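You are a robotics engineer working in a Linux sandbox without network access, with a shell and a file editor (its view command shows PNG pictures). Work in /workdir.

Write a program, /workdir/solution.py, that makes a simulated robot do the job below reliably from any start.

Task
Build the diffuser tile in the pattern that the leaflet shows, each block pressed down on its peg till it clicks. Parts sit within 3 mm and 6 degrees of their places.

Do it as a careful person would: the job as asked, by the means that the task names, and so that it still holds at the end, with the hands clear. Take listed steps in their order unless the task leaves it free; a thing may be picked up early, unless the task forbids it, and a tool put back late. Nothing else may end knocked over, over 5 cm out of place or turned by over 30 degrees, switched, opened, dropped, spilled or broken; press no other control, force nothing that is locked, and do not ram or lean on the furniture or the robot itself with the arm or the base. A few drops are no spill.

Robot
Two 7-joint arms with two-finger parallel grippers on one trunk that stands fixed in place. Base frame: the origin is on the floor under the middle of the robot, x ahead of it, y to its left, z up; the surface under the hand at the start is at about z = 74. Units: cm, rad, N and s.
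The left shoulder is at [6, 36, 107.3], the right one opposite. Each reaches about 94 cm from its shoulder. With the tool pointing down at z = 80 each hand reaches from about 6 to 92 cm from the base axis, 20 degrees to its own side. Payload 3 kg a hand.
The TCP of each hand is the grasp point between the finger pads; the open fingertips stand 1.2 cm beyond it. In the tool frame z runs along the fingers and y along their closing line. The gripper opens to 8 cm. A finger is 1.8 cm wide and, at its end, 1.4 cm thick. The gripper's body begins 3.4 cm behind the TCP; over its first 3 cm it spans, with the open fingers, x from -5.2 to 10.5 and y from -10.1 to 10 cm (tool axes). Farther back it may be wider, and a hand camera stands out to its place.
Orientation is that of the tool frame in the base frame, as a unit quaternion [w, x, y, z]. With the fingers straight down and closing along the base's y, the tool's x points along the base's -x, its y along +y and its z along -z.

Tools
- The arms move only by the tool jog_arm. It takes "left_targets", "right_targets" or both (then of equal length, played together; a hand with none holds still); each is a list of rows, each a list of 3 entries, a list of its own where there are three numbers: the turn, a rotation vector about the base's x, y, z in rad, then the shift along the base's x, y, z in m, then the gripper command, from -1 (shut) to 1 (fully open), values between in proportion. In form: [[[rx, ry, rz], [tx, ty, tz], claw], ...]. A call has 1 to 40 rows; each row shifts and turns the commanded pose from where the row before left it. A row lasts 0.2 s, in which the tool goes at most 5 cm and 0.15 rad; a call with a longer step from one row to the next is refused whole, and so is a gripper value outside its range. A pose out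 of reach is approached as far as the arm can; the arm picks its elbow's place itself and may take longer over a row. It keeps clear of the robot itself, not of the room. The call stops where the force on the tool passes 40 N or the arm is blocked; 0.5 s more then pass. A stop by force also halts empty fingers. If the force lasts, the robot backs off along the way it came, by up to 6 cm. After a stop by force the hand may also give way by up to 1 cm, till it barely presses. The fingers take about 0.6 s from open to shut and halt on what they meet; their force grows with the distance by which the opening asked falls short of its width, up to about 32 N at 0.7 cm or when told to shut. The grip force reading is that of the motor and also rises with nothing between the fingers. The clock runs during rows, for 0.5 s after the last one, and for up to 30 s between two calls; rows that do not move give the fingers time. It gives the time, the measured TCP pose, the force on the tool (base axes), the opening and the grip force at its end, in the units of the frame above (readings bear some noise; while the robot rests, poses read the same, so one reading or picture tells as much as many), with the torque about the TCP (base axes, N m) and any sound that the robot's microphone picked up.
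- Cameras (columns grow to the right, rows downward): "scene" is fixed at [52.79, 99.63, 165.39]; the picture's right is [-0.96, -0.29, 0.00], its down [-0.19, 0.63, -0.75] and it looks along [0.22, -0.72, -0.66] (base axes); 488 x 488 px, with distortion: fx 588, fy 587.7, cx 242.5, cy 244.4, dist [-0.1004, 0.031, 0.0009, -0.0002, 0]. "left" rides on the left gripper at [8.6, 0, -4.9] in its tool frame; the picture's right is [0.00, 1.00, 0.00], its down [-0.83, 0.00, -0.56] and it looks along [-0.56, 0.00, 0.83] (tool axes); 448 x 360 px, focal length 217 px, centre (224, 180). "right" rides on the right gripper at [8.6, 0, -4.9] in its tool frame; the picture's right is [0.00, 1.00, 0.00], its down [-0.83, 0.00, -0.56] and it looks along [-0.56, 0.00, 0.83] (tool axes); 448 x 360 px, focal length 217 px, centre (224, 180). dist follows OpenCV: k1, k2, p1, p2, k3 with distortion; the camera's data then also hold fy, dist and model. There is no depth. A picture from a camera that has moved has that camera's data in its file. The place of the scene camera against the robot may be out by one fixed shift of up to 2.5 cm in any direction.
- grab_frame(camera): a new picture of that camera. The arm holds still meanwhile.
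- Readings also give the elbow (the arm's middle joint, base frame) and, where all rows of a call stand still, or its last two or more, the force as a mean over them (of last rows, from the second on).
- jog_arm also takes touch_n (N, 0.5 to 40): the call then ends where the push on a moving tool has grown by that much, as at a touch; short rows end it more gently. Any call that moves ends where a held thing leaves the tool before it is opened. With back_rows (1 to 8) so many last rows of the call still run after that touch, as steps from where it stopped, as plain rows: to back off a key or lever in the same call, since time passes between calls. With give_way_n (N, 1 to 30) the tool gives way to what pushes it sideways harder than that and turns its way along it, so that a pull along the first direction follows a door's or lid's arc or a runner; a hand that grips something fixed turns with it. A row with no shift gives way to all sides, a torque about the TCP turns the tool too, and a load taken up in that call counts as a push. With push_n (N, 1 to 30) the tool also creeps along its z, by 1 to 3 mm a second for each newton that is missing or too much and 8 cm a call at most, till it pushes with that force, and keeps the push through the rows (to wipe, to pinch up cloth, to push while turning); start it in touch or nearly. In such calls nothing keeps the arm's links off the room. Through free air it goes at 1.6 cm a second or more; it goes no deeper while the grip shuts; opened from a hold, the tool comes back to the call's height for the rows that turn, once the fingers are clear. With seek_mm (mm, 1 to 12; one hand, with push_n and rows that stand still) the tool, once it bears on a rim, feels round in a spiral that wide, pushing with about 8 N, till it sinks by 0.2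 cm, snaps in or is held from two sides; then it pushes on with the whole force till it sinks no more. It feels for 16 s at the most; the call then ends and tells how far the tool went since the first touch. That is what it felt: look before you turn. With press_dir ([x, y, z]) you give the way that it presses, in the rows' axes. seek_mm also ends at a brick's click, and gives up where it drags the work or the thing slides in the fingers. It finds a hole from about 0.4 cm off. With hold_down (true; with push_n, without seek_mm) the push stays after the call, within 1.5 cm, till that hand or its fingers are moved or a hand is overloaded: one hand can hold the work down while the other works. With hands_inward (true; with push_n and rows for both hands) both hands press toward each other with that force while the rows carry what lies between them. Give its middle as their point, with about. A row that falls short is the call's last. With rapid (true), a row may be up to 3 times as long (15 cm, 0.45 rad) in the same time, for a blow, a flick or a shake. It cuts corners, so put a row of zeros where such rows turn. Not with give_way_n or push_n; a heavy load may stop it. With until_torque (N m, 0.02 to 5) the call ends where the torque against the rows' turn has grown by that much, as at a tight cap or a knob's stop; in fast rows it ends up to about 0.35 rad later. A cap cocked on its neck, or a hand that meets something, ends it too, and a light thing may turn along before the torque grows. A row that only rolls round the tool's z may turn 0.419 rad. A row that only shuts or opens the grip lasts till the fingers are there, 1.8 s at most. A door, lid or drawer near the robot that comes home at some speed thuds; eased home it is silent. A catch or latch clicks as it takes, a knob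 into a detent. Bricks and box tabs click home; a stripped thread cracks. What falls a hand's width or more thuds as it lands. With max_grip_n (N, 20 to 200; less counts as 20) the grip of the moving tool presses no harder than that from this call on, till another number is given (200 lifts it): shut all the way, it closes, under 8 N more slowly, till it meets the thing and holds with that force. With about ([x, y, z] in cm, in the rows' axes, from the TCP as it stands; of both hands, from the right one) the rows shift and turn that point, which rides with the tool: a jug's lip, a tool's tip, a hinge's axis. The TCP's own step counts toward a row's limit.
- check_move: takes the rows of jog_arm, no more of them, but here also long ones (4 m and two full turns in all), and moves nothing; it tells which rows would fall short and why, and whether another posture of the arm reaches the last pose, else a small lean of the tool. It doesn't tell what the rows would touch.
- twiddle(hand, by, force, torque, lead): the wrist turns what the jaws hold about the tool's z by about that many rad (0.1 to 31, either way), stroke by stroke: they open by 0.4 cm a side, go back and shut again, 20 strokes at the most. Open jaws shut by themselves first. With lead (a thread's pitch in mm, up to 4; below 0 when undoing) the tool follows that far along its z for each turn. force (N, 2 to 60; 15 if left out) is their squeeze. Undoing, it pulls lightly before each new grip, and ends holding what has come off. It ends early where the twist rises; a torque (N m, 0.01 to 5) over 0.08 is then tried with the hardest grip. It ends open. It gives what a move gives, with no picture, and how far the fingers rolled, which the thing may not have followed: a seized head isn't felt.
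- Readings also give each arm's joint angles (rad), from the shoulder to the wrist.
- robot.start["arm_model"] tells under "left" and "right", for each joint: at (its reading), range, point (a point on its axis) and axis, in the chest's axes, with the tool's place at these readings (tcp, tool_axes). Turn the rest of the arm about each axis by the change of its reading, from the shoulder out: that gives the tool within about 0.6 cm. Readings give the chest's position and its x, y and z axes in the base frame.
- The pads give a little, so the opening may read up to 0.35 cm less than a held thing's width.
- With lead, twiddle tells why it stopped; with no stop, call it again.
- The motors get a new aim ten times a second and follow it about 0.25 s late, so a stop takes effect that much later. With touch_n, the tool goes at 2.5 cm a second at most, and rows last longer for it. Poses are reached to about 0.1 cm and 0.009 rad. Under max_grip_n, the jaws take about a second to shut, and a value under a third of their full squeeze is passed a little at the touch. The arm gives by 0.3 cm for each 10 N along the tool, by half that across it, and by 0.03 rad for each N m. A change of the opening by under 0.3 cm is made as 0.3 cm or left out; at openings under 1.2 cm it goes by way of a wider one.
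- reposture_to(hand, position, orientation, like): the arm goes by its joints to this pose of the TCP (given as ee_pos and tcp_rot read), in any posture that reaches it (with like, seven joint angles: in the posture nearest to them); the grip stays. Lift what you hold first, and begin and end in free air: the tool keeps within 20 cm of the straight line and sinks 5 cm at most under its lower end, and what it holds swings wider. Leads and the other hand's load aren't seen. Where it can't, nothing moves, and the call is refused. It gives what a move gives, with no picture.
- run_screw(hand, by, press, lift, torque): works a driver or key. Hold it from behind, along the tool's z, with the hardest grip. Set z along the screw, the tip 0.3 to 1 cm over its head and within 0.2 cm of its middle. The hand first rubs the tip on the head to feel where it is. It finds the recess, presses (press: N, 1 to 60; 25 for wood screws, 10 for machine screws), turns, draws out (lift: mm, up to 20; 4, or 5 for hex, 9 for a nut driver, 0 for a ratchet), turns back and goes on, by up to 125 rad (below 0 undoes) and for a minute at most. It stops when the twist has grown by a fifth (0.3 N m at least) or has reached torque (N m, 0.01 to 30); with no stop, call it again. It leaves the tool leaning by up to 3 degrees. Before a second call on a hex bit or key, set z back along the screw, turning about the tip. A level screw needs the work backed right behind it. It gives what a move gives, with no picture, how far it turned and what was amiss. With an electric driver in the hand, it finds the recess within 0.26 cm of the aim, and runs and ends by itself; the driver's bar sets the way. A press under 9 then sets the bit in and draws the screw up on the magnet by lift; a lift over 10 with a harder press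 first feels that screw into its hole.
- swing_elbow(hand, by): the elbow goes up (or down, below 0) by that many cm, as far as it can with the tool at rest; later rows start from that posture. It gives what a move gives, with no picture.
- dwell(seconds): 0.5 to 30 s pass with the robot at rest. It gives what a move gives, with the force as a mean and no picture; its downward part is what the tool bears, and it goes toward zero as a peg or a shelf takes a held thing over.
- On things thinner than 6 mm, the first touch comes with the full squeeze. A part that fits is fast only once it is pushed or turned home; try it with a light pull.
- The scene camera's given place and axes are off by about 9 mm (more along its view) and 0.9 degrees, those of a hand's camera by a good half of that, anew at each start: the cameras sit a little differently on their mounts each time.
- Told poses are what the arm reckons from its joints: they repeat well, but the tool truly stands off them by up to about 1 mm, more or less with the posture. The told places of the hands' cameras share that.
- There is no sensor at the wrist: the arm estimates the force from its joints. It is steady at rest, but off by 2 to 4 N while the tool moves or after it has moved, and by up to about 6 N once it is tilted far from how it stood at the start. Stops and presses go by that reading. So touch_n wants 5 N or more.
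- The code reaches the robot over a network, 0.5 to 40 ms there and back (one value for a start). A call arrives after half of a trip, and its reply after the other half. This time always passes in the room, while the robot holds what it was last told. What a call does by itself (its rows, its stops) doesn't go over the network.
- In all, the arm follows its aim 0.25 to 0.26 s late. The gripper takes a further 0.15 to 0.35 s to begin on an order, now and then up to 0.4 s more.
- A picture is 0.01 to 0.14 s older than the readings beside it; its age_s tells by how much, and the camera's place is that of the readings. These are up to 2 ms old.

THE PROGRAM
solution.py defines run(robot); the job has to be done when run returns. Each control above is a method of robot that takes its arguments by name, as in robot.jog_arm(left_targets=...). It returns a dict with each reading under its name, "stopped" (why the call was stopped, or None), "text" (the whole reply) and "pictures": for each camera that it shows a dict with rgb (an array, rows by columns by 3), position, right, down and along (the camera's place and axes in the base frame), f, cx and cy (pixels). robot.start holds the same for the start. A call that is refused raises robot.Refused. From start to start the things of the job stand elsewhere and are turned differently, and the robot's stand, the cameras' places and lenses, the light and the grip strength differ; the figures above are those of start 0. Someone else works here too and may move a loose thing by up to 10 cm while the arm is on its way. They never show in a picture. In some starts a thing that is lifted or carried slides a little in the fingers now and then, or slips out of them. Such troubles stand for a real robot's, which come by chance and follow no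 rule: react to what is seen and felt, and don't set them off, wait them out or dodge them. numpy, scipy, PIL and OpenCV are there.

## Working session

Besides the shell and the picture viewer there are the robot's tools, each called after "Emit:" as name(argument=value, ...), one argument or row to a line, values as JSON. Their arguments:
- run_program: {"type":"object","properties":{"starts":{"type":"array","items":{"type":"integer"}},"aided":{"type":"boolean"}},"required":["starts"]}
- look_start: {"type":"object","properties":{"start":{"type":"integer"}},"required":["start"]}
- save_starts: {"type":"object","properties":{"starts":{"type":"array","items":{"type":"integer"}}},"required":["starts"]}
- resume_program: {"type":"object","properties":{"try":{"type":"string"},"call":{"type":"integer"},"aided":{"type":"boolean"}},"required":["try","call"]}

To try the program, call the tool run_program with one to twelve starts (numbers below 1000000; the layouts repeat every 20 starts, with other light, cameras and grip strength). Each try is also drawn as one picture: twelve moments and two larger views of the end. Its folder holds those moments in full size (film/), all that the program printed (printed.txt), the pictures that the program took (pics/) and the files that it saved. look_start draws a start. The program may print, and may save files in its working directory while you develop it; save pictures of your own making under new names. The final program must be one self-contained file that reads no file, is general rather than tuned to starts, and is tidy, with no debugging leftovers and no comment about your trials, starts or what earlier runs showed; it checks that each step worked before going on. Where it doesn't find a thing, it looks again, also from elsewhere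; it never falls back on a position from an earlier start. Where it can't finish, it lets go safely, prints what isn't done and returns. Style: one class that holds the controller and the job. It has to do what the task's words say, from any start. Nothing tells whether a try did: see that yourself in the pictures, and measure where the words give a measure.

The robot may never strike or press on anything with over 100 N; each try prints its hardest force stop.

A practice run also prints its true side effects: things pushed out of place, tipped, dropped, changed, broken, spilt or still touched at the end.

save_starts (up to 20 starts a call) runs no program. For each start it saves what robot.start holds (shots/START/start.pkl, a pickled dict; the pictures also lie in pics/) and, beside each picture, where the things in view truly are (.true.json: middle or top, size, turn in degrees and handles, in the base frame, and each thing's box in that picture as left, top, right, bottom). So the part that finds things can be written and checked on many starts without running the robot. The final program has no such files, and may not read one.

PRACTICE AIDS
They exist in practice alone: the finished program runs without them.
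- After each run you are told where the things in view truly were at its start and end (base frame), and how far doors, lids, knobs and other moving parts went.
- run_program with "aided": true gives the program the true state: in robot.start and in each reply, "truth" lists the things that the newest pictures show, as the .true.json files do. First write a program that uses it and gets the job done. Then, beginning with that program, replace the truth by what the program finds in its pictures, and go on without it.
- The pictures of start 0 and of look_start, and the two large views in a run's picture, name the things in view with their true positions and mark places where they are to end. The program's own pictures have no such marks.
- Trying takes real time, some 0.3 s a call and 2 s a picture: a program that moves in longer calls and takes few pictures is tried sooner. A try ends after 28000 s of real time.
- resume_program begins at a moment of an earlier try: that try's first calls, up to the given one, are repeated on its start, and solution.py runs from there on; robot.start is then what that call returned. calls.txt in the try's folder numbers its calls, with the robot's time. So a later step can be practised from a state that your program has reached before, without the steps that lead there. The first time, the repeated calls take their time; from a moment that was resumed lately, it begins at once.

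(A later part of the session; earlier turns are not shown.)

```bash
cd /workdir && cat src/50_blocks.py
```

```text
    # ------------------------------------------------------------------ finding blocks

    def block(self, kind, centre, rotation, **more):
        """A block; its z axis runs from the end with the hole to its top."""
        return self.box(centre, np.array([WIDTH, WIDTH, LENGTH[kind]]) / 2, rotation, kind=kind, **{"moves": 0, "doubtful": False, **more})

    def block_outline(self, kind, spacing):
        return self.outline(self.box_edges(self.block(kind, UP, None).half), spacing)

    def likeness(self, view, kind):
        """For each pixel, how much its colour is that of this kind of wood, up to 255."""
        if kind not in view.maps:
            red, green, blue = np.log(view.smooth + 8).transpose(2, 0, 1)
            colour = np.stack([red - green, green - blue, red], -1)
            fit = {name: (1 + (((colour - mean) / spread) ** 2).sum(-1) / 8) ** -5 for name, (mean, spread) in COLOURS.items()}
            for name in LENGTH:
                view.maps[name] = (255 * fit[name] / (sum(fit.values()) + 0.003)).astype(np.uint8)
        return view.maps[kind]

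    def scene(self, views, solids):
        """Pictures, with the solids that are known to hide things in them."""
        return Record(views=views, solids=solids, depths=[self.depth_map(view, solids) for view in views])

    def colour_scores(self, scene, kind, points):
        """For each set of points: how much those in view have the colour of this kind."""
        total, count = np.zeros((2, len(points)))
        for view, depth in zip(scene.views, scene.depths):
            eye, axes = self.camera(view)
            pixels = self.project(view, points, (eye, axes)) + 0.5
            seen = self.inside(view, pixels)
            u, v = np.moveaxis((pixels * seen[..., None]).astype(int), -1, 0)
            seen &= (points - eye) @ axes[:, 2] < depth[v // 3, u // 3] + 0.5
            total += (self.likeness(view, kind)[v, u] * seen).sum(1) / 255
            count += seen.sum(1)
        return total / (count + 0.1 * points.shape[1])

    def block_scores(self, scene, kind, centres, rotations, blur):
        """How well a block of this kind at each of many poses explains the pictures, from 0 to 1."""
        inner = np.array(list(itertools.product((-1, 1), (-1, 1), (-1, -0.33, 0.33, 1)))) * (self.block(kind, UP, None).half - 0.4)
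        colour = self.colour_scores(scene, kind, centres[:, None] + inner @ rotations.swapaxes(1, 2))
        scores = np.zeros(len(centres))
        likely = colour > 0.6 * colour.max()
        scores[likely] = self.edge_scores(scene, self.block_outline(kind, 1.1), centres[likely], rotations[likely], blur)[0]
        return scores * colour

    def refine_block(self, scene, block, spread):
        """The block, fitted to the edges near it, with its score and the share of its outline that lies on edges."""
        def place(numbers, view):
            return self.camera(view), (block.centre + numbers[:3], self.turn(numbers[3:]) @ block.rotation)

        numbers, support, count = self.fit_edges(scene.views, self.block_outline(block.kind, 0.35), place, np.array(spread),
                                                 scene.solids, (5, 3, 2, 1.5))
        centre, rotation = place(numbers, scene.views[0])[1]
        return self.block(block.kind, centre, rotation, moves=block.moves, doubtful=block.doubtful, support=support * min(count / 40, 1),
                          score=self.block_scores(scene, block.kind, centre[None], rotation[None], 1)[0])

    def search_standing(self, scene, kind):
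        """Blocks of this kind that stand on the board."""
        spots = self.plate.centre[:2] + np.mgrid[-28:22:0.5, -46:46:0.5].reshape(2, -1).T
        centres = np.column_stack([spots, np.full(len(spots), self.floor + LENGTH[kind] / 2)])
        centres = centres[self.colour_scores(scene, kind, centres[:, None] + np.outer([0, LENGTH[kind] / 2 - 0.5], UP)) > 0.4]
        if not len(centres):
            return []
        turns = np.array([self.turn(yaw * DEG * UP) for yaw in range(0, 90, 10)])
        centres, rotations = np.repeat(centres, len(turns), 0), np.tile(turns, (len(centres), 1, 1))
        scores = self.block_scores(scene, kind, centres, rotations, 2)
        found = []
        while scores.max() > 0.12 and len(found) < 8:
            best = scores.argmax()
            found.append(self.refine_block(scene, self.block(kind, centres[best], rotations[best]), STANDING))
            scores[np.linalg.norm(centres - centres[best], axis=1) < 3] = 0
        return found

    def search_fallen(self, scene, kind, places):
        """Blocks of this kind that lie any way round, with their middle near one of the places."""
        likeness = self.colour_scores(scene, kind, places[:, None] + np.vstack([np.eye(3), -np.eye(3)]))
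        places, likeness = places[likeness > 0.35], likeness[likeness > 0.35]
        free = self.gaps([self.box(place, np.zeros(3)) for place in places], scene.solids).min(1) > 1 if len(places) else []
        if not np.any(free):
            return []
        random, count, chances = self.random, 30000, (likeness * free) ** 4
        centres = random.choice(places, count, p=chances / chances.sum()) + random.uniform(-0.5, 0.5, (count, 3))
        tilts = random.normal(0, 0.4, (count, 2)) * random.integers(2, size=(count, 1))
        angles = np.column_stack([random.uniform(0, 2 * np.pi, count), tilts + np.outer(random.random(count) < 0.7, [np.pi / 2, 0])])
        rotations = Rotation.from_euler("ZXY", angles).as_matrix()
        scores = self.block_scores(scene, kind, centres, rotations, 4)
        for keep, step, blur in ((400, 0.5, 4), (250, 0.4, 3), (150, 0.3, 3), (100, 0.25, 2), (60, 0.2, 2), (40, 0.12, 1)):
            best, tries = self.distinct(centres, rotations, scores, keep), 12000 // keep
            steps = random.normal(0, step, (len(best), tries, 6)) * (random.random((len(best), tries, 6)) < 0.6)
            steps[:, 0] = 0
            centres = (centres[best, None] + steps[..., :3]).reshape(-1, 3)
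            rotations = self.turn(steps[..., 3:].reshape(-1, 3) / 3) @ np.repeat(rotations[best], tries, 0)
            scores = self.block_scores(scene, kind, centres, rotations, blur)
            best = scores.reshape(-1, tries).argmax(1) + tries * np.arange(len(best))
            centres, rotations, scores = centres[best], rotations[best], scores[best]
        return [self.refine_block(scene, self.block(kind, centres[k], rotations[k], doubtful=True), FALLEN)
                for k in self.distinct(centres, rotations, scores, 6)]

    @staticmethod
    def distinct(centres, rotations, scores, count):
        """The best of many poses, leaving out those that are nearly the same as a better one."""
        order, chosen = np.argsort(-scores)[:3000], []
        while len(order) and len(chosen) < count:
            chosen.append(order[0])
            cosines = abs(rotations[order[0]].T @ rotations[order])
            same = (cosines[:, 2, 2] > 0.98) & (cosines[:, 0].max(1) > 0.98)
            order = order[~same | (np.linalg.norm(centres[order] - centres[order[0]], axis=1) > 0.6)]
        return np.array(chosen)

    def missing(self):
        """The kinds of which fewer blocks are known than the tile still takes."""
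        return [kind for kind in LENGTH if len(self.open_cells(kind)) > sum(block.kind == kind for block in self.loose)]

    def admit(self, found, least):
        """Adds the best of the found blocks to the known ones, as far as they are missing and have room."""
        for block in sorted(found, key=lambda block: -block.score):
            if block.score > least and block.kind in self.missing() and self.gaps([block], self.solids()).min() > -0.5:
                self.loose.append(block)

    def agreement(self, scene, block):
        """The share of the block's outline that lies on edges, with each picture allowed to be a little off."""
        def place(numbers, view):
            return self.camera(view), (block.centre + numbers[:3], self.turn(numbers[3:]) @ block.rotation)

        outline, spread = self.block_outline(block.kind, 0.35), np.repeat([0.1, 0.01], 3)
        supports, counts = np.transpose([self.fit_edges([view], outline, place, spread, scene.solids, (3, 2, 1.5))[1:]
                                         for view in scene.views])
        return supports @ counts / (counts.sum() + 20)

    def hole_sign(self, scene, block):
        """Up to 1 if the pictures show a hole's rim in the block's lower end, down to -1 if they show none."""
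        ring = np.array([(x, y, 0) for x, y in itertools.product((-1, -0.5, 0, 0.5, 1), repeat=2) if abs(x) != abs(y) and 1 in (abs(x), abs(y))])
        rings = np.vstack([(HOLE_HALF + out) * ring for out in (-0.28, 0.27, 0.82)])
        points = block.centre + (rings - UP * block.half[2]) @ block.rotation.T
        least = 0.25 + 0.3 * max(-block.rotation[2, 2], 0)  # an end that faces the light shows more contrast
        total, weight = 0.0, 0.1
        for view in scene.views:
            eye = self.camera(view)[0]
            pixels, sight = self.project(view, points), points - eye
            facing = sight[0] @ block.rotation[:, 2] / np.linalg.norm(sight[0]) - 0.25
            if facing > 0 and self.inside(view, pixels).all() and self.first_hit(eye, sight, self.fingers(view) + scene.solids).min() > 1:
                colours = np.log(cv2.remap(view.smooth, np.float32(pixels)[None], None, cv2.INTER_LINEAR) + 6).reshape(3, -1, 3)
                across, beside = np.linalg.norm(np.diff(colours, axis=0), axis=2)
                total += facing * np.clip((np.median(across - beside) - least) / 0.2, -1, 1)
                weight += facing
        return total / weight

    def examine(self, scene, block):
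        """The block that the pictures show near the given one, whichever way its hole points; None if there is none."""
        found = self.search_fallen(scene, block.kind, block.centre + np.mgrid[-3:4, -3:4, -3:4].reshape(3, -1).T)
        best = max(found + [self.refine_block(scene, block, FALLEN)], key=lambda block: self.agreement(scene, block) + block.score)
        if abs(LENGTH[block.kind] - WIDTH) < 1:
            turned = [self.block(block.kind, best.centre, best.rotation @ self.turn(axis * np.pi / 2)) for axis in np.eye(3)]
            best = max((self.refine_block(scene, block, FALLEN) for block in turned), key=lambda block: self.agreement(scene, block))
        if best.score < 0.1 or self.agreement(scene, best) < 0.6:
            return None
        rotation, level = best.rotation, np.argmax(abs(best.rotation[2]))
        if abs(rotation[2, level]) > np.cos(3 * DEG):
            rotation = self.turn(np.cross(rotation[:, level], UP) * np.sign(rotation[2, level])) @ rotation
        return self.block(block.kind, best.centre, rotation, moves=block.moves)

    def end_views(self, hand, block):
        """Pictures of both ends of a block that lies on its side."""
        views = []
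        for out in (block.rotation[:, 2], -block.rotation[:, 2]) if abs(block.rotation[2, 2]) < 0.7 else ():
            rotation = self.attitude(np.arctan2(-out[1], -out[0]), 14 * DEG)
            views.append(self.look_from(hand, self.viewpoint(hand, block.centre + out * block.half[2], rotation, 14)))
        return [view for view in views if view]

    def inspect(self, block):
        """Looks at a block from all round and close by, to learn how it lies and where its hole is."""
        hand = min(HANDS, key=lambda hand: np.linalg.norm(block.centre - self.shoulder(hand)))
        views = self.circle(hand, block.centre, ROUND_BLOCK, 15)
        seen = self.examine(self.scene(views, self.solids(block)), block) if views else None
        if seen is None:
            self.forget(block)
            self.mirages.append(block.centre)
            raise self.Trouble(f"a {block.kind} block is not where it seemed to be")
        scene = self.scene(views + self.end_views(hand, seen), self.solids(block))
        expected = 0.3 * block.rotation[:, 2] if block.moves else 0.02 * UP
        flipped = self.block(seen.kind, seen.centre, seen.rotation @ self.turn([np.pi, 0, 0]), moves=seen.moves)
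        self.forget(block)
        self.loose.append(max(seen, flipped, key=lambda way: self.hole_sign(scene, way) + way.rotation[:, 2] @ expected / 2))

    def survey_views(self, hand):
        """Pictures of the board on this hand's side of the plate."""
        spots = ((-7, 14, -10), (-9, 28, -10), (3, 28, 0), (1, 16, 0))
        shift = np.append(self.random.uniform(-2, 2, 2), 0) * min(len(self.failures), 2)
        views = [self.look_from(hand, (self.plate.centre + shift + [ahead, SIDE[hand] * aside, 24], self.attitude(0, lean * DEG)))
                 for ahead, aside, lean in spots]
        return [view for view in views if view]

    def survey(self):
        """Finds all the blocks that are not yet seated."""
        views = [view for hand in HANDS for view in self.survey_views(hand)]
        known = [self.refine_block(self.scene(views, self.solids(block)), block, STANDING) for block in self.loose]
        self.loose = []
        self.admit([block for block in known if block.support > 0.4], 0.22)
        for _ in range(0 if known else 2):
            scene = self.scene(views, self.solids())
            self.admit([block for kind in self.missing() for block in self.search_standing(scene, kind)], 0.22)
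        if self.missing():
            hand = HANDS[len(self.failures) % 2]
            views += self.circle(hand, self.plate.centre, ROUND_PLATE, 26)
        places = self.plate.centre + np.mgrid[-26:21, -48:49, -1:14].reshape(3, -1).T
        while kinds := self.missing():
            scene, count = self.scene(views, self.solids()), len(self.loose)
            found = [block for kind in kinds for block in self.search_fallen(scene, kind, places)]
            for block in found:
                block.score *= 0.7 ** self.misled(block)
            self.admit(found, max([0.1] + [0.8 * block.score for block in found]))
            if len(self.loose) == count:
                raise self.Trouble(f"a {kinds[0]} block was not found")
        self.board = self.board or self.find_board(self.scene(views, self.solids()))
        self.surveyed = True

    def find_board(self, scene):
        """The board, from its four edges; where one is not seen, it reaches as far as the things on it."""
        centre, rotation = self.plate.centre - UP * PLATE_THICK, self.plate.rotation
        line = self.outline([((0, -14, 0), (0, 14, 0), UP, UP)], 0.5)
        extents = []
        for quarter in range(4):
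            turned = self.turn(quarter * np.pi / 2 * UP) @ rotation
            distances = max((solid.centre - centre) @ turned[:, 0] + solid.half[0] for solid in scene.solids) + np.arange(0.6, 15, 0.1)
            scores = self.edge_scores(scene, line, centre + np.outer(distances, turned[:, 0]), np.tile(turned, (len(distances), 1, 1)), 1)[0]
            extents.append(distances[np.argmax(scores > max(0.25, 0.6 * scores.max()))])
        high, low = np.append(extents[:2], 0), -np.append(extents[2:], 0)
        return self.box(centre + rotation @ (high + low) / 2, (high - low) / 2, rotation)

    def check_block(self, view, block):
        """Sets the block's place as this picture shows it, if it is still about where it was."""
        scene = self.scene([view], self.solids(block))
        trials = [(block.centre + [dx, dy, 0], self.turn(yaw * DEG * UP) @ block.rotation)
                  for dx, dy in itertools.product(np.arange(-0.8, 0.9, 0.2), repeat=2) for yaw in range(-8, 9, 4)]
        centres, rotations = map(np.array, zip(*trials))
        best = self.block_scores(scene, block.kind, centres, rotations, 2).argmax()
        fitted = self.refine_block(scene, self.block(block.kind, centres[best], rotations[best]), (0.3, 0.3, 1e-4, 1e-4, 1e-4, 0.1))
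        if fitted.support < 0.45 or fitted.score < 0.08:
            raise self.Trouble(f"a {block.kind} block is no longer where it was")
        block.centre, block.rotation = fitted.centre, fitted.rotation

    def check_others(self, view):
        """Checks that the loose blocks in plain view are still in their places."""
        for block in self.loose:
            scene, pose = self.scene([view], self.solids(block)), (block.centre[None], block.rotation[None])
            if self.edge_scores(scene, self.block_outline(block.kind, 1.1), *pose, 2)[1][0] > 0.4 and not self.misled(block):
                if self.block_scores(scene, block.kind, *pose, 3)[0] < 0.035:
                    self.mirages.append(block.centre)
                    raise self.Trouble(f"a {block.kind} block nearby is no longer where it was")

    def misled(self, block):
        """How often a block was wrongly taken to be about where this one is."""
        return sum(np.linalg.norm(block.centre - place) < 4 for place in self.mirages)

    def check_held(self, view):
        """Sets the held block's pose in the tool's frame as the picture shows it; it may have slid between the pads."""
        held, (position, rotation) = self.held[view.hand], view.tool
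        outline = self.block_outline(held.kind, 0.2)

        def fit(centre, turned, freedom):
            def place(numbers, _):
                return self.camera(view), (position + rotation @ (centre + numbers[:3]), rotation @ self.turn(numbers[3:]) @ turned)

            numbers, support, _ = self.fit_edges([view], outline, place, np.array([0.3, 0.05, 0.3, 1e-4, freedom, 1e-4]), [], (6, 4, 2.5, 2))
            return self.block(held.kind, centre + numbers[:3], self.turn(numbers[3:]) @ turned, moves=held.moves, support=support)

        dx, pitch, dz = np.mgrid[-1.2:1.25:0.1, -30:31:2, -1:1.9:0.1].reshape(3, -1)
        turns = self.turn(np.outer(pitch * DEG, [0, 1, 0]))
        centres, rotations = turns @ held.centre + np.column_stack([dx, 0 * dx, dz]), turns @ held.rotation
        scores = self.edge_scores(self.scene([view], []), self.block_outline(held.kind, 0.8), position + centres @ rotation.T,
                                  rotation @ rotations, 1)[0]
        starts = [(held.centre, held.rotation)] + [(centres[k], rotations[k]) for k in np.argsort(-scores)[:40:8]]
        turned = max((fit(*start, 0.1) for start in starts), key=lambda block: block.support)
        straight = fit(turned.centre, held.rotation, 1e-4)
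        pitch = Rotation.from_matrix(turned.rotation @ held.rotation.T).magnitude()
        best = straight if straight.support > turned.support - (0.15 if pitch < 2.5 * DEG else 0.03) else turned
        if best.support > 0.45:
            self.held[view.hand] = best
        return best.support > 0.45
```

```bash
cd /workdir && cat src/60_plan.py
```

```text
    # ------------------------------------------------------------------ planning

    def hold(self, kind, angle, point, cost=0.0):
        """A block in the tool's frame: the tool stands at that angle to its axis, with the TCP at that point in it."""
        rotation = self.attitude(0, angle * DEG).T
        return self.block(kind, -rotation @ point, rotation, cost=cost, angle=angle)

    @staticmethod
    def width(held):
        return 2 * abs(held.rotation[1]) @ held.half

    def top_holds(self, kind):
        """The ways of holding a block by its top, as it must be held to go on a peg."""
        return [self.hold(kind, angle, UP * (LENGTH[kind] / 2 - depth), (angle / 20) ** 2 + 0.8 - depth)
                for angle in range(-25, 26, 5) for depth in (0.8, 0.55, 0.3)]

    def all_holds(self, kind):
        """The ways of holding a block from any side."""
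        if kind not in self.holds:
            ends = LENGTH[kind] / 2 - 0.9
            self.holds[kind] = self.top_holds(kind) + [
                self.hold(kind, side * angle, np.array([-side * out, 0, along]), 2 + out + abs(along) / 4)
                for side, angle, out in itertools.product((-1, 1), range(35, 181, 5), (0.5, 1.2))
                for along in np.linspace(-ends, ends, 3 if ends < 3 else 5)]
            for held in self.holds[kind]:
                held.tumbles = self.fewest_tumbles(held)
        return self.holds[kind]

    def fewest_tumbles(self, held):
        """How many quarter turns from upright a block is at best, when it is put down out of this hold."""
        for tumbles, quarter in itertools.product(range(2), (0, 2)):
            target = self.block(held.kind, np.zeros(3), self.turn([0, -tumbles * np.pi / 2, 0]))
            pose = self.pose_for(held, target, quarter)
            lowest = min(map(self.bottom, self.hand_boxes(pose, RELEASING)))
            if -pose[1][2, 2] > np.cos(MOST_LEAN) and lowest > self.bottom(target) + LEAST_GAP:
                return tumbles
        return 2

    def pose_for(self, held, target, quarter):
        """The tool's pose at which a block so held lies as the target does, turned about its axis by quarters."""
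        rotation = target.rotation @ self.turn(quarter * np.pi / 2 * UP) @ held.rotation.T
        return target.centre - rotation @ held.centre, rotation

    def pose_cost(self, hand, pose, rise, margin):
        """How awkward a pose is for the arm, with the way that far up from it; infinite if it cannot be reached."""
        axis = pose[1][:, 2]
        if -axis[2] < np.cos(MOST_LEAN + 0.1 * margin) or abs(pose[1][2, 1]) > np.sin(MOST_ROLL):
            return np.inf
        slack, room = min(self.slack(hand, pose), self.slack(hand, self.backed(pose, rise))), self.heading(hand, pose)[1]
        apart = np.linalg.norm((pose[0] - HAND_LENGTH * axis - self.parking(self.other(hand))[0])[:2])
        if slack < LEAST_SLACK - 0.5 * margin or room < (5 - 2 * margin) * DEG or apart < 26 - margin:
            return np.inf
        failures = sum(other == hand and np.linalg.norm((place - pose[0])[:2]) < 4 and np.trace(rotation.T @ pose[1]) > 2.85
                       for other, (place, rotation) in self.failures)
        bent_back = max(slack / 40 - axis @ self.inward(hand, pose[0]) - 0.85, 0)
        return 1.5 / min(slack, 4) + 0.2 / min(room, 1.5) + 8 * bent_back + failures ** 2

    def way_clearances(self, hand, poses, opening, obstacles):
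        """The empty hand's clearance at each pose and on its way there."""
        return np.min([self.clearances(hand, [self.backed(pose, back) for pose in poses], opening, obstacles) for back in (0, 2.5)], 0)

    def pose_costs(self, hand, poses, opening, obstacles, rise, margin=0):
        """The same for many poses, which must also be clear.  A margin of 1 lets a planned pose be slightly off."""
        costs = np.array([self.pose_cost(hand, pose, rise, margin) for pose in poses])
        within = np.flatnonzero(costs < np.inf)
        gaps = self.way_clearances(hand, [poses[k] for k in within], opening, obstacles)
        costs[within] += np.where(gaps > LEAST_GAP - 0.3 * margin, 0.5 / np.clip(gaps, 0.1, 1.5), np.inf)
        return costs

    def grips(self, block, holds, opening, obstacles):
        """For each hand and number of a hold that can be had on the block: the cost and quarter of its best side."""
        poses = [self.pose_for(held, block, quarter) for held in holds for quarter in range(4)]
        rise = max(LENGTH[block.kind], 5) if self.upright(block) else 5
        table = {}
        for hand in HANDS:
            costs = self.pose_costs(hand, poses, opening, obstacles, rise).reshape(-1, 4)
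            table.update({(hand, k): (row.min(), row.argmin()) for k, row in enumerate(costs) if row.min() < np.inf})
        return table

    def plan_direct(self, kind, *without):
        """The easiest move of a block to a cell that can be made now, such that the other blocks also get a cell."""
        blocks, cells, holds = [block for block in self.loose if block.kind == kind], self.open_cells(kind), self.top_holds(kind)
        leaving = [self.grips(self.seat(cell), holds, RELEASING, self.obstacles(*without)) for cell in cells]

        def moves(*gone):
            table, costs = {}, np.full((len(blocks), len(cells)), 100.0)
            for row, block in enumerate(blocks):
                for (hand, k), (cost, quarter) in self.grips(block, holds, PICKING, self.obstacles(block, *gone, *without)).items():
                    for column, leave in enumerate(leaving):
                        way = np.linalg.norm(block.centre - self.seat(cells[column]).centre)
                        total = cost + holds[k].cost + leave.get((hand, k), [np.inf])[0] + way ** 2 / 1000
                        if total < costs[row, column]:
                            costs[row, column] = total
                            table[row, column] = Record(block=block, hand=hand, held=holds[k], quarter=quarter, cell=cells[column], opening=PICKING)
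            return table, costs

        (now, costs), (_, later) = moves(), moves(*blocks)

        def total_cost(pair):
            rest = np.delete(np.delete(later, pair[0], 0), pair[1], 1)
            return 1.2 * costs[pair] + rest[linear_sum_assignment(rest)].sum()

        return now[min(now, key=total_cost)] if now else None

    def free_spots(self, *gone):
        """The roomiest places on the board, each with how good it is."""
        grid = np.stack(np.meshgrid(np.linspace(-1, 1, 9), np.linspace(-1, 1, 17), 0), -1).reshape(-1, 3)
        spots = self.board.centre + grid * (self.board.half - 0.8 * WIDTH) @ self.board.rotation.T
        spots = spots[abs((spots - self.plate.centre) @ self.plate.rotation)[:, :2].max(1) > PLATE_HALF + 1.3 * WIDTH]
        room = np.min([np.linalg.norm((spots - solid.centre)[:, :2], axis=1) for solid in self.solids(*gone)], 0).clip(0, 14)
        edge = (self.board.half - abs((spots - self.board.centre) @ self.board.rotation))[:, :2].min(1).clip(0, 9)
        costs = np.linalg.norm(spots - self.reading["chest position"], axis=1) / 6 - room / 2 - edge / 2
        return [(costs[k], spots[k]) for k in np.argsort(costs) if room[k] > 6][:40]

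    def reachable(self, hand, poses, costs, via):
        """The numbers of the poses, cheapest first, that the arm gets to by way of others.  No turn fails twice."""
        failed = []
        for k in np.argsort(costs)[:np.isfinite(costs).sum()]:
            if all(np.trace(rotation.T @ poses[k][1]) < 2.85 for rotation in failed):
                if self.reaches(hand, [*via, self.raised(poses[k], 4), poses[k]]):
                    yield k
                else:
                    failed.append(poses[k][1])

    def placement(self, hand, held, *gone, margin=0, via=()):
        """Where to put a held block down: upright if it can be, else so that it can be taken and turned further."""
        obstacles, choices = self.obstacles(*gone), []
        roll = self.turn(UP * np.pi / 4 * (min(abs(held.rotation[1, :2])) > 0.4))
        rests = [(tumbles, self.turn(yaw * DEG * UP) @ self.plate.rotation @ self.turn([0, -tumbles * np.pi / 2, 0]) @ roll)
                 for tumbles, yaws in enumerate(([0], range(0, 360, 30), [0])) for yaw in yaws]
        for cost, spot in self.free_spots(*gone):
            for tumbles, rotation in rests:
                target = self.block(held.kind, spot, rotation, doubtful=tumbles > 0 or held.rotation[2, 2] > -0.85, moves=held.moves + 1)
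                target.centre[2] += self.floor - self.bottom(target)
                overhang = abs((spot - self.board.centre) @ self.board.rotation) + abs(self.board.rotation.T @ rotation) @ target.half - self.board.half
                if overhang[:2].max() < 0 and self.gaps([target], self.solids(*gone)).min() > 2:
                    choices += [Record(cost=cost + 20 * tumbles, tumbles=tumbles, target=target, quarter=quarter) for quarter in range(4)]
        poses = [self.pose_for(held, choice.target, choice.quarter) for choice in choices]
        costs = self.pose_costs(hand, poses, self.width(held) + LITTLE_PLAY, obstacles, 6, margin) + [choice.cost for choice in choices]
        fallback = None
        for k in itertools.islice(self.reachable(hand, poses, costs, via), 30):
            choice, fallback = choices[k], fallback or choices[k]
            onward = [hold for hold in self.all_holds(held.kind) if hold.tumbles < choice.tumbles]
            if not choice.tumbles or self.grips(choice.target, onward, PICKING, obstacles + [choice.target]):
                return choice
        return fallback if margin else None

    def placement_after(self, hand, grip, held, *gone, margin=0):
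        """The same for a block that is yet to be gripped at that pose; None if the arm cannot get there."""
        via = [self.backed(grip, 5), grip, self.raised(grip, 4)]
        return self.placement(hand, held, *gone, margin=margin, via=via) if self.reaches(hand, via) else None

    def plan_lift(self, block, *without):
        """A move that takes the block to a free place, where it is as near to upright as it can be."""
        holds = self.all_holds(block.kind)
        table = self.grips(block, holds, PICKING, self.obstacles(*without))
        tried = set()
        for hand, k in sorted(table, key=lambda way: (holds[way[1]].tumbles, table[way][0] + holds[way[1]].cost)):
            if (hand, holds[k].angle, holds[k].tumbles) not in tried:
                tried.add((hand, holds[k].angle, holds[k].tumbles))
                choice = self.placement_after(hand, self.pose_for(holds[k], block, table[hand, k][1]), holds[k], block, *without)
                if choice and choice.tumbles <= holds[k].tumbles:
                    return Record(block=block, hand=hand, held=holds[k], quarter=table[hand, k][1], cell=None, opening=PICKING)
        return None

    def gripped(self, block, pose, width):
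        """The block in the frame of a tool whose fingers have closed on it, to that width; its faces turn to the pads."""
        rotation = pose[1].T @ block.rotation
        k = np.argmax(abs(rotation[1]) * (abs(2 * block.half - width) < 0.3))
        if abs(2 * block.half[k] - width) < 0.3:
            rotation = Rotation.align_vectors([0, np.sign(rotation[1, k]), 0], rotation[:, k])[0].as_matrix() @ rotation
        return self.block(block.kind, (block.centre - pose[0]) @ pose[1] * [1, 0, 1], rotation, moves=block.moves)

    def pinch(self, hand, block, axes, room, opening):
        """The clearest pose, a little askew if need be, in which the fingers close along the y of the block's axes given.

        The pads' middle stays within room (along their x and z) of the block's.  Gives the pose and its clearance.
        """
        limits, obstacles = np.array([np.inf, 0.3, *room]), self.obstacles()
        numbers = np.sin(self.random.uniform(-1.5, 1.5, (1500, 4))) * [0, *limits[1:]] + np.outer(self.random.uniform(0, 2 * np.pi, 1500), [1, 0, 0, 0])
        for step in (0.5, 0.3, 0.2, 0.1, 0):
            rotations = axes @ Rotation.from_euler("YX", numbers[:, :2]).as_matrix()
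            poses = list(zip(block.centre + numbers[:, 2:] @ axes[:, ::2].T - 0.5 * rotations[:, :, 2], rotations))
            costs = np.array([self.pose_cost(hand, pose, 5, 0) for pose in poses])
            within = np.flatnonzero(costs < np.inf)
            if not len(within):
                return None, -np.inf
            gaps = self.way_clearances(hand, [poses[k] for k in within], opening, obstacles)
            awkward = costs[within] + 10 * abs(numbers[within, 1]) + np.linalg.norm(numbers[within, 2:], axis=1)
            order = np.argsort(0.02 * awkward - np.minimum(gaps, 0.4))
            pose, gap, best = poses[within[order[0]]], gaps[order[0]], numbers[within[order[:12]]]
            numbers = np.vstack([best, np.repeat(best, 15, 0) + self.random.normal(0, step, (15 * len(best), 4)) * [0.5, 0.25, 1, 1]])
            numbers = numbers.clip(-limits, limits)
        return pose, gap

    def plan_rescue(self, block):
        """A move that takes a block to a free place by any pinch: on two sides, by its ends or across two edges."""
        length = LENGTH[block.kind]
        pinches = [(quarter * UP, WIDTH, (WIDTH, length)) for quarter in range(4)]
        pinches += [(np.array([side, 0, 0]), length, (WIDTH, WIDTH)) for side in (-1, 1) if length + PLAY < OPEN]
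        pinches += [((quarter + 0.5) * UP, WIDTH * np.sqrt(2), (0, length)) for quarter in range(4)]
        for (quarters, width, face), hand in itertools.product(pinches, HANDS):
            axes, opening = block.rotation @ self.turn(quarters * np.pi / 2), width + LITTLE_PLAY
            if abs(axes[2, 1]) < np.sin(MOST_ROLL + 0.3):
                pose, gap = self.pinch(hand, block, axes, np.maximum(np.array(face) / 2 - 0.3, 0), opening)
                if gap > 0.15 and self.placement_after(hand, pose, self.gripped(block, pose, width), block, margin=0.1):
                    held = self.block(block.kind, (block.centre - pose[0]) @ pose[1], pose[1].T @ block.rotation)
                    return Record(block=block, hand=hand, held=held, quarter=0, opening=opening, cell=None)
        return None

    def astray(self, block):
        """Whether a block has fallen over, or lies on the plate or on something else."""
        return not self.upright(block) or self.bottom(block) > self.floor + 0.5

    def plan(self, kind):
        """The next move: of a block that is astray, else of one of this kind; failing that, of one that is in the way."""
        astray = [block for block in self.loose if self.astray(block)]

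        def attempt(*without):
            if astray:
                return next(filter(None, (self.plan_lift(block, *without) for block in astray)), None)
            return self.plan_direct(kind, *without)

        if astray:
            self.park(*HANDS)
        move = attempt() or next(filter(None, map(self.plan_rescue, astray)), None)
        if move:
            return move
        self.park(*HANDS)
        wanted = astray or [block for block in self.loose if block.kind == kind] + [self.seat(cell) for cell in self.open_cells(kind)]
        costs = []
        for block in self.loose:
            distance = min(np.linalg.norm((other.centre - block.centre)[:2]) for other in wanted)
            if distance < 14:
                costs.append((30 * block.moves - 20 * bool(attempt(block)) + distance, block))
        for _, block in sorted(costs, key=lambda pair: pair[0]):
            move = self.plan_lift(block)
            if move:
                return move
        raise self.Trouble(f"a {wanted[0].kind} block cannot be reached")
```

```bash
cd /workdir && cat src/70_job.py
```

```text
    # ------------------------------------------------------------------ handling

    def forget(self, block):
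        self.loose = [other for other in self.loose if other is not block]

    def feel_height(self, hand):
        """Touches the top of a standing block with shut fingers, and calibrates the camera anew with that height."""
        choices = [(block, self.pose_for(self.hold(block.kind, 0, UP * (block.half[2] + FINGER_TIP), 0), block, quarter))
                   for block in self.loose if not self.astray(block) for quarter in range(4)]
        costs = [self.pose_costs(hand, [self.raised(pose, -0.8)], SHUT, self.obstacles(block), 5)[0]
                 + np.linalg.norm(block.centre - self.plate.centre) / 50 for block, pose in choices]
        if not np.isfinite(costs).any():
            return
        block, pose = choices[np.argmin(costs)]
        self.go(hand, self.above(hand, pose, 3))
        self.check_block(self.look(hand), block)
        self.set_fingers(hand, SHUT)
        self.follow(hand, [self.raised(pose, 1.2)], 2.0, touch_n=8)
        if self.slide(hand, -2 * UP, 0.15, touch_n=6):
            raise self.Trouble(f"the top of a {block.kind} block was not felt")
        self.rest(hand, 4, push_n=6)
        floor = self.pose(hand)[0][2] - FINGER_TIP - LENGTH[block.kind]
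        self.slide(hand, 4 * UP)
        self.set_fingers(hand, OPEN)
        if abs(floor - self.floor) > 0.8:
            raise self.Trouble(f"the top of a {block.kind} block was felt at the wrong height")
        self.plate.centre[2] = floor + PLATE_THICK
        self.calibrate(hand, self.circles[hand], height_known=True)
        for block in self.loose:
            if not self.astray(block):
                block.centre[2] = floor + block.half[2]

    def take(self, move):
        """Looks at the block from close by, grips it and lifts it."""
        block, hand = move.block, move.hand
        self.go(hand, self.above(hand, self.pose_for(move.held, block, move.quarter), 4.5))
        self.set_fingers(hand, move.opening)
        view = self.look(hand)
        self.check_block(view, block)
        self.check_others(view)
        pose = self.pose_for(move.held, block, move.quarter)
        if not self.settle(hand, self.backed(pose, np.linalg.norm(self.pose(hand)[0] - pose[0])), np.zeros(3)):
            raise self.Trouble("the hand could not be lined up with a block")
        if not self.lower(hand, pose[0]):
            raise self.Trouble("the hand met something on its way down to a block")
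        self.set_fingers(hand, SHUT)
        width, position = self.reading[hand + "_width"], self.pose(hand)[0]
        if width < WIDTH - 0.8 or move.cell and abs(width - WIDTH + 0.03) > 0.25:
            block.doubtful = True
            raise self.Trouble(f"the fingers did not close squarely on a {block.kind} block")
        self.forget(block)
        self.held[hand] = self.gripped(block, (position, pose[1]), width)
        if not self.slide(hand, self.above(hand, self.pose(hand), 1.5)[0] - position):
            raise self.Trouble(f"a {block.kind} block could not be lifted")

    def let_go(self, hand):
        self.held[hand] = None
        self.set_fingers(hand, self.reading[hand + "_width"] + LITTLE_PLAY)
        self.slide(hand, self.backed(self.pose(hand), 4)[0] - self.pose(hand)[0])

    def set_down(self, hand):
        """Puts the held block down on a free part of the board."""
        for _ in range(3):
            choice = self.placement(hand, self.held[hand]) or self.placement(hand, self.held[hand], margin=1)
            if choice is None:
                break
            self.go(hand, self.above(hand, self.pose_for(self.held[hand], choice.target, choice.quarter), 2))
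            self.check_held(self.look(hand))
            goal = self.pose_for(self.held[hand], choice.target, choice.quarter)
            if self.pose_costs(hand, [goal], self.width(self.held[hand]) + LITTLE_PLAY, self.obstacles(), 6, 1)[0] == np.inf:
                continue
            if not (self.settle(hand, self.above(hand, goal, 2), np.zeros(3)) and self.lower(hand, goal[0] + 1.2 * UP)):
                raise self.Trouble("a block met something on its way down")
            self.slide(hand, -3 * UP, 0.15, touch_n=6)
            choice.target.centre[:2] = self.carried(self.held[hand], self.pose(hand)).centre[:2]
            self.loose.append(choice.target)
            self.let_go(hand)
            return
        raise self.Trouble("there is no place to put a block down")

    def mount_block(self, hand, cell):
        """Carries the held block to its cell, sets it on the peg and presses it home; tells whether that worked."""
        for _ in range(4):
            poses = [self.pose_for(self.held[hand], self.seat(cell), quarter) for quarter in range(4)]
            costs = self.pose_costs(hand, poses, RELEASING, self.obstacles(), max(LENGTH[self.pattern[cell]], 5), 1)
            if costs.min() == np.inf:
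                return False
            self.go(hand, self.above(hand, poses[costs.argmin()], 2))
            view = self.look(hand)
            if not self.check_held(view):
                return False
            self.refine_plate(view)
            held = self.held[hand]
            goal = self.pose_for(held, self.seat(cell), costs.argmin())
            if self.pose_costs(hand, [goal], RELEASING, self.obstacles(), 5, 1)[0] == np.inf:
                continue
            if self.settle(hand, self.above(hand, goal, 2, 0.8), held.centre - held.rotation[:, 2] * held.half[2]) and self.find_peg(hand, goal):
                home = self.clicked or self.press(hand, (10, 20))
                self.let_go(hand)
                self.finish(hand, cell, home)
                return True
            self.slide(hand, (self.above(hand, goal, 2)[0][2] - self.pose(hand)[0][2]) * UP)
        return False

    def find_peg(self, hand, goal):
        """Lowers the held block, feeling round for the peg if it comes to rest on top of it; tells whether it is on."""
        self.clicked = False
        self.lower(hand, np.append(self.pose(hand)[0][:2], goal[0][2] + 0.35))
        if 0.75 < self.pose(hand)[0][2] - goal[0][2] < PEG_HEIGHT + 0.6:
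            self.rest(hand, 5, push_n=10, press_dir=[0, 0, -1], seek_mm=4)
        return self.clicked or self.pose(hand)[0][2] - goal[0][2] < 0.75

    def downward(self, hand):
        """The way to press for a straight push: a little inward, as the arm gives outward under load."""
        way = 0.14 * self.inward(hand, self.pose(hand)[0]) - UP
        return way / np.linalg.norm(way)

    def press(self, hand, forces):
        """Pushes down, harder and harder, till the block clicks."""
        for force in forces:
            self.rest(hand, 5, push_n=force, press_dir=self.downward(hand).tolist())
            if self.clicked:
                break
        return self.clicked

    def tamp(self, hand, cell):
        """With the hand above a block that is on its peg: presses on its top with shut fingers till it clicks."""
        seat = self.seat(cell)
        top = seat.centre + UP * seat.half[2]
        self.set_fingers(hand, SHUT)
        position, rotation = self.pose(hand)
        tip = rotation @ [0.9 * np.sign(-rotation[2, 0]) * (abs(rotation[2, 0]) > 0.05), 0, FINGER_TIP]
        self.slide(hand, np.append((top - tip - position)[:2], 0))
        self.clicked = False
        self.lower(hand, top - tip + 0.3 * UP)
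        if not self.press(hand, (15, 30)):
            self.slide(hand, 1.2 * self.downward(hand), 0.06)
        height = self.pose(hand)[0][2] + tip[2] - top[2]
        self.slide(hand, 5 * UP)
        self.set_fingers(hand, RELEASING)
        if not self.clicked and abs(height) > 0.2:
            raise self.Trouble(f"a {seat.kind} block did not click home")
        return self.clicked

    def finish(self, hand, cell, home):
        """Counts the cell as done, once its block is pressed home."""
        if not (home or self.tamp(hand, cell) or self.tamp(hand, cell)):
            self.silent.add(cell)
        self.seated.add(cell)

    def peg_under(self, block):
        """The cell in which a loose block sits on its own peg, or None."""
        for cell in self.open_cells(block.kind):
            offset = block.centre - self.seat(cell).centre
            if np.linalg.norm(offset[:2]) < 0.5 and abs(offset[2]) < 0.8 and block.rotation[2, 2] > 0.98:
                return cell
        return None

    def press_home(self, block, cell):
        """Presses a block home that has dropped onto its peg."""
        holds = [self.hold(block.kind, angle, UP * (block.half[2] + FINGER_TIP), abs(angle) / 10) for angle in range(-25, 26, 5)]
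        table = self.grips(self.seat(cell), holds, SHUT, self.obstacles(block))
        if not table:
            raise self.Trouble(f"a {block.kind} block on its peg cannot be reached")
        hand, k = min(table, key=lambda way: table[way][0] + holds[way[1]].cost)
        self.go(hand, self.above(hand, self.pose_for(holds[k], self.seat(cell), table[hand, k][1]), 2))
        self.finish(hand, cell, False)
        self.forget(block)

    # ------------------------------------------------------------------ the job

    def calibrate_cameras(self):
        if self.plate is None:
            self.find_plate()
        for hand in sorted(set(HANDS) - set(self.circles), key=lambda hand: np.linalg.norm(self.plate.centre - self.shoulder(hand))):
            self.measure_plate(hand)

    def know_blocks(self):
        """Makes sure that it is known how each loose block lies."""
        if not self.surveyed:
            self.survey()
        for block in [block for block in self.loose if block.doubtful]:
            self.inspect(block)

    def calibrate_height(self, hand):
        self.know_blocks()
        self.feel_height(hand)

    def seat_one(self, kind):
        """Seats one more block, with whatever has to be stood up or moved aside first."""
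        for _ in range(10):
            self.know_blocks()
            for block in self.loose:
                if cell := self.peg_under(block):
                    return self.press_home(block, cell)
            move = self.plan(kind)
            self.take(move)
            if move.cell and self.mount_block(move.hand, move.cell):
                return None
            if move.cell:
                self.failures.append((move.hand, self.pose(move.hand)))
            self.set_down(move.hand)
            self.loose[-1].doubtful |= move.cell is not None
        raise self.Trouble(f"no {kind} block could be brought to its peg")

    def recover(self):
        """Draws the hands back and puts down what they hold; what lies where has to be looked at anew."""
        for hand in HANDS:
            if not self.held[hand] and self.opening[hand] == SHUT and self.reading[hand + "_width"] > 1:
                self.set_fingers(hand, min(self.reading[hand + "_width"] + 1, OPEN))
            pose = self.pose(hand)
            if self.held[hand]:
                self.slide(hand, 3 * UP)
                self.surveyed = True
                self.set_down(hand)
            elif self.plate and pose[0][2] < self.floor + 18:
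                high = self.raised(pose, self.floor + 21 - pose[0][2])
                self.follow(hand, [self.backed(pose, 3), self.within_reach(hand, high, LEAST_SLACK)])
        self.surveyed = False

    def persist(self, step, *arguments, tries=7):
        """Does a step; if it goes wrong, recovers and does it again."""
        trouble = None
        for _ in range(tries):
            try:
                if trouble:
                    self.recover()
                return step(*arguments)
            except (self.Trouble, self.robot.Refused) as error:
                trouble = error
                print("Trouble:", trouble)
                self.failures += [(hand, self.pose(hand)) for hand in HANDS if not self.parked(hand)]
        raise self.Trouble(str(trouble))

    def clear_hands(self):
        if any(self.held.values()):
            self.recover()
        self.park(*HANDS)

    def run(self):
        try:
            self.persist(self.calibrate_cameras, tries=3)
            self.persist(self.read_leaflet, tries=2)
            for hand in HANDS:
                self.persist(self.calibrate_height, hand)
            for kind in LENGTH:
                while self.open_cells(kind):
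                    self.persist(self.seat_one, kind)
            print("The tile is built." + (f"  No click was heard from {len(self.silent)} of its blocks." if self.silent else ""))
        except self.Trouble as trouble:
            left = ", ".join(f"{len(self.open_cells(kind))} {kind}" for kind in LENGTH) if self.pattern else "all"
            print(f"Not done: {trouble}.  Blocks still to be seated: {left}.")
        try:
            self.persist(self.clear_hands, tries=3)
        except self.Trouble as trouble:
            print(f"The hands could not be cleared: {trouble}.")


def run(robot):
    TileBuilder(robot).run()
```

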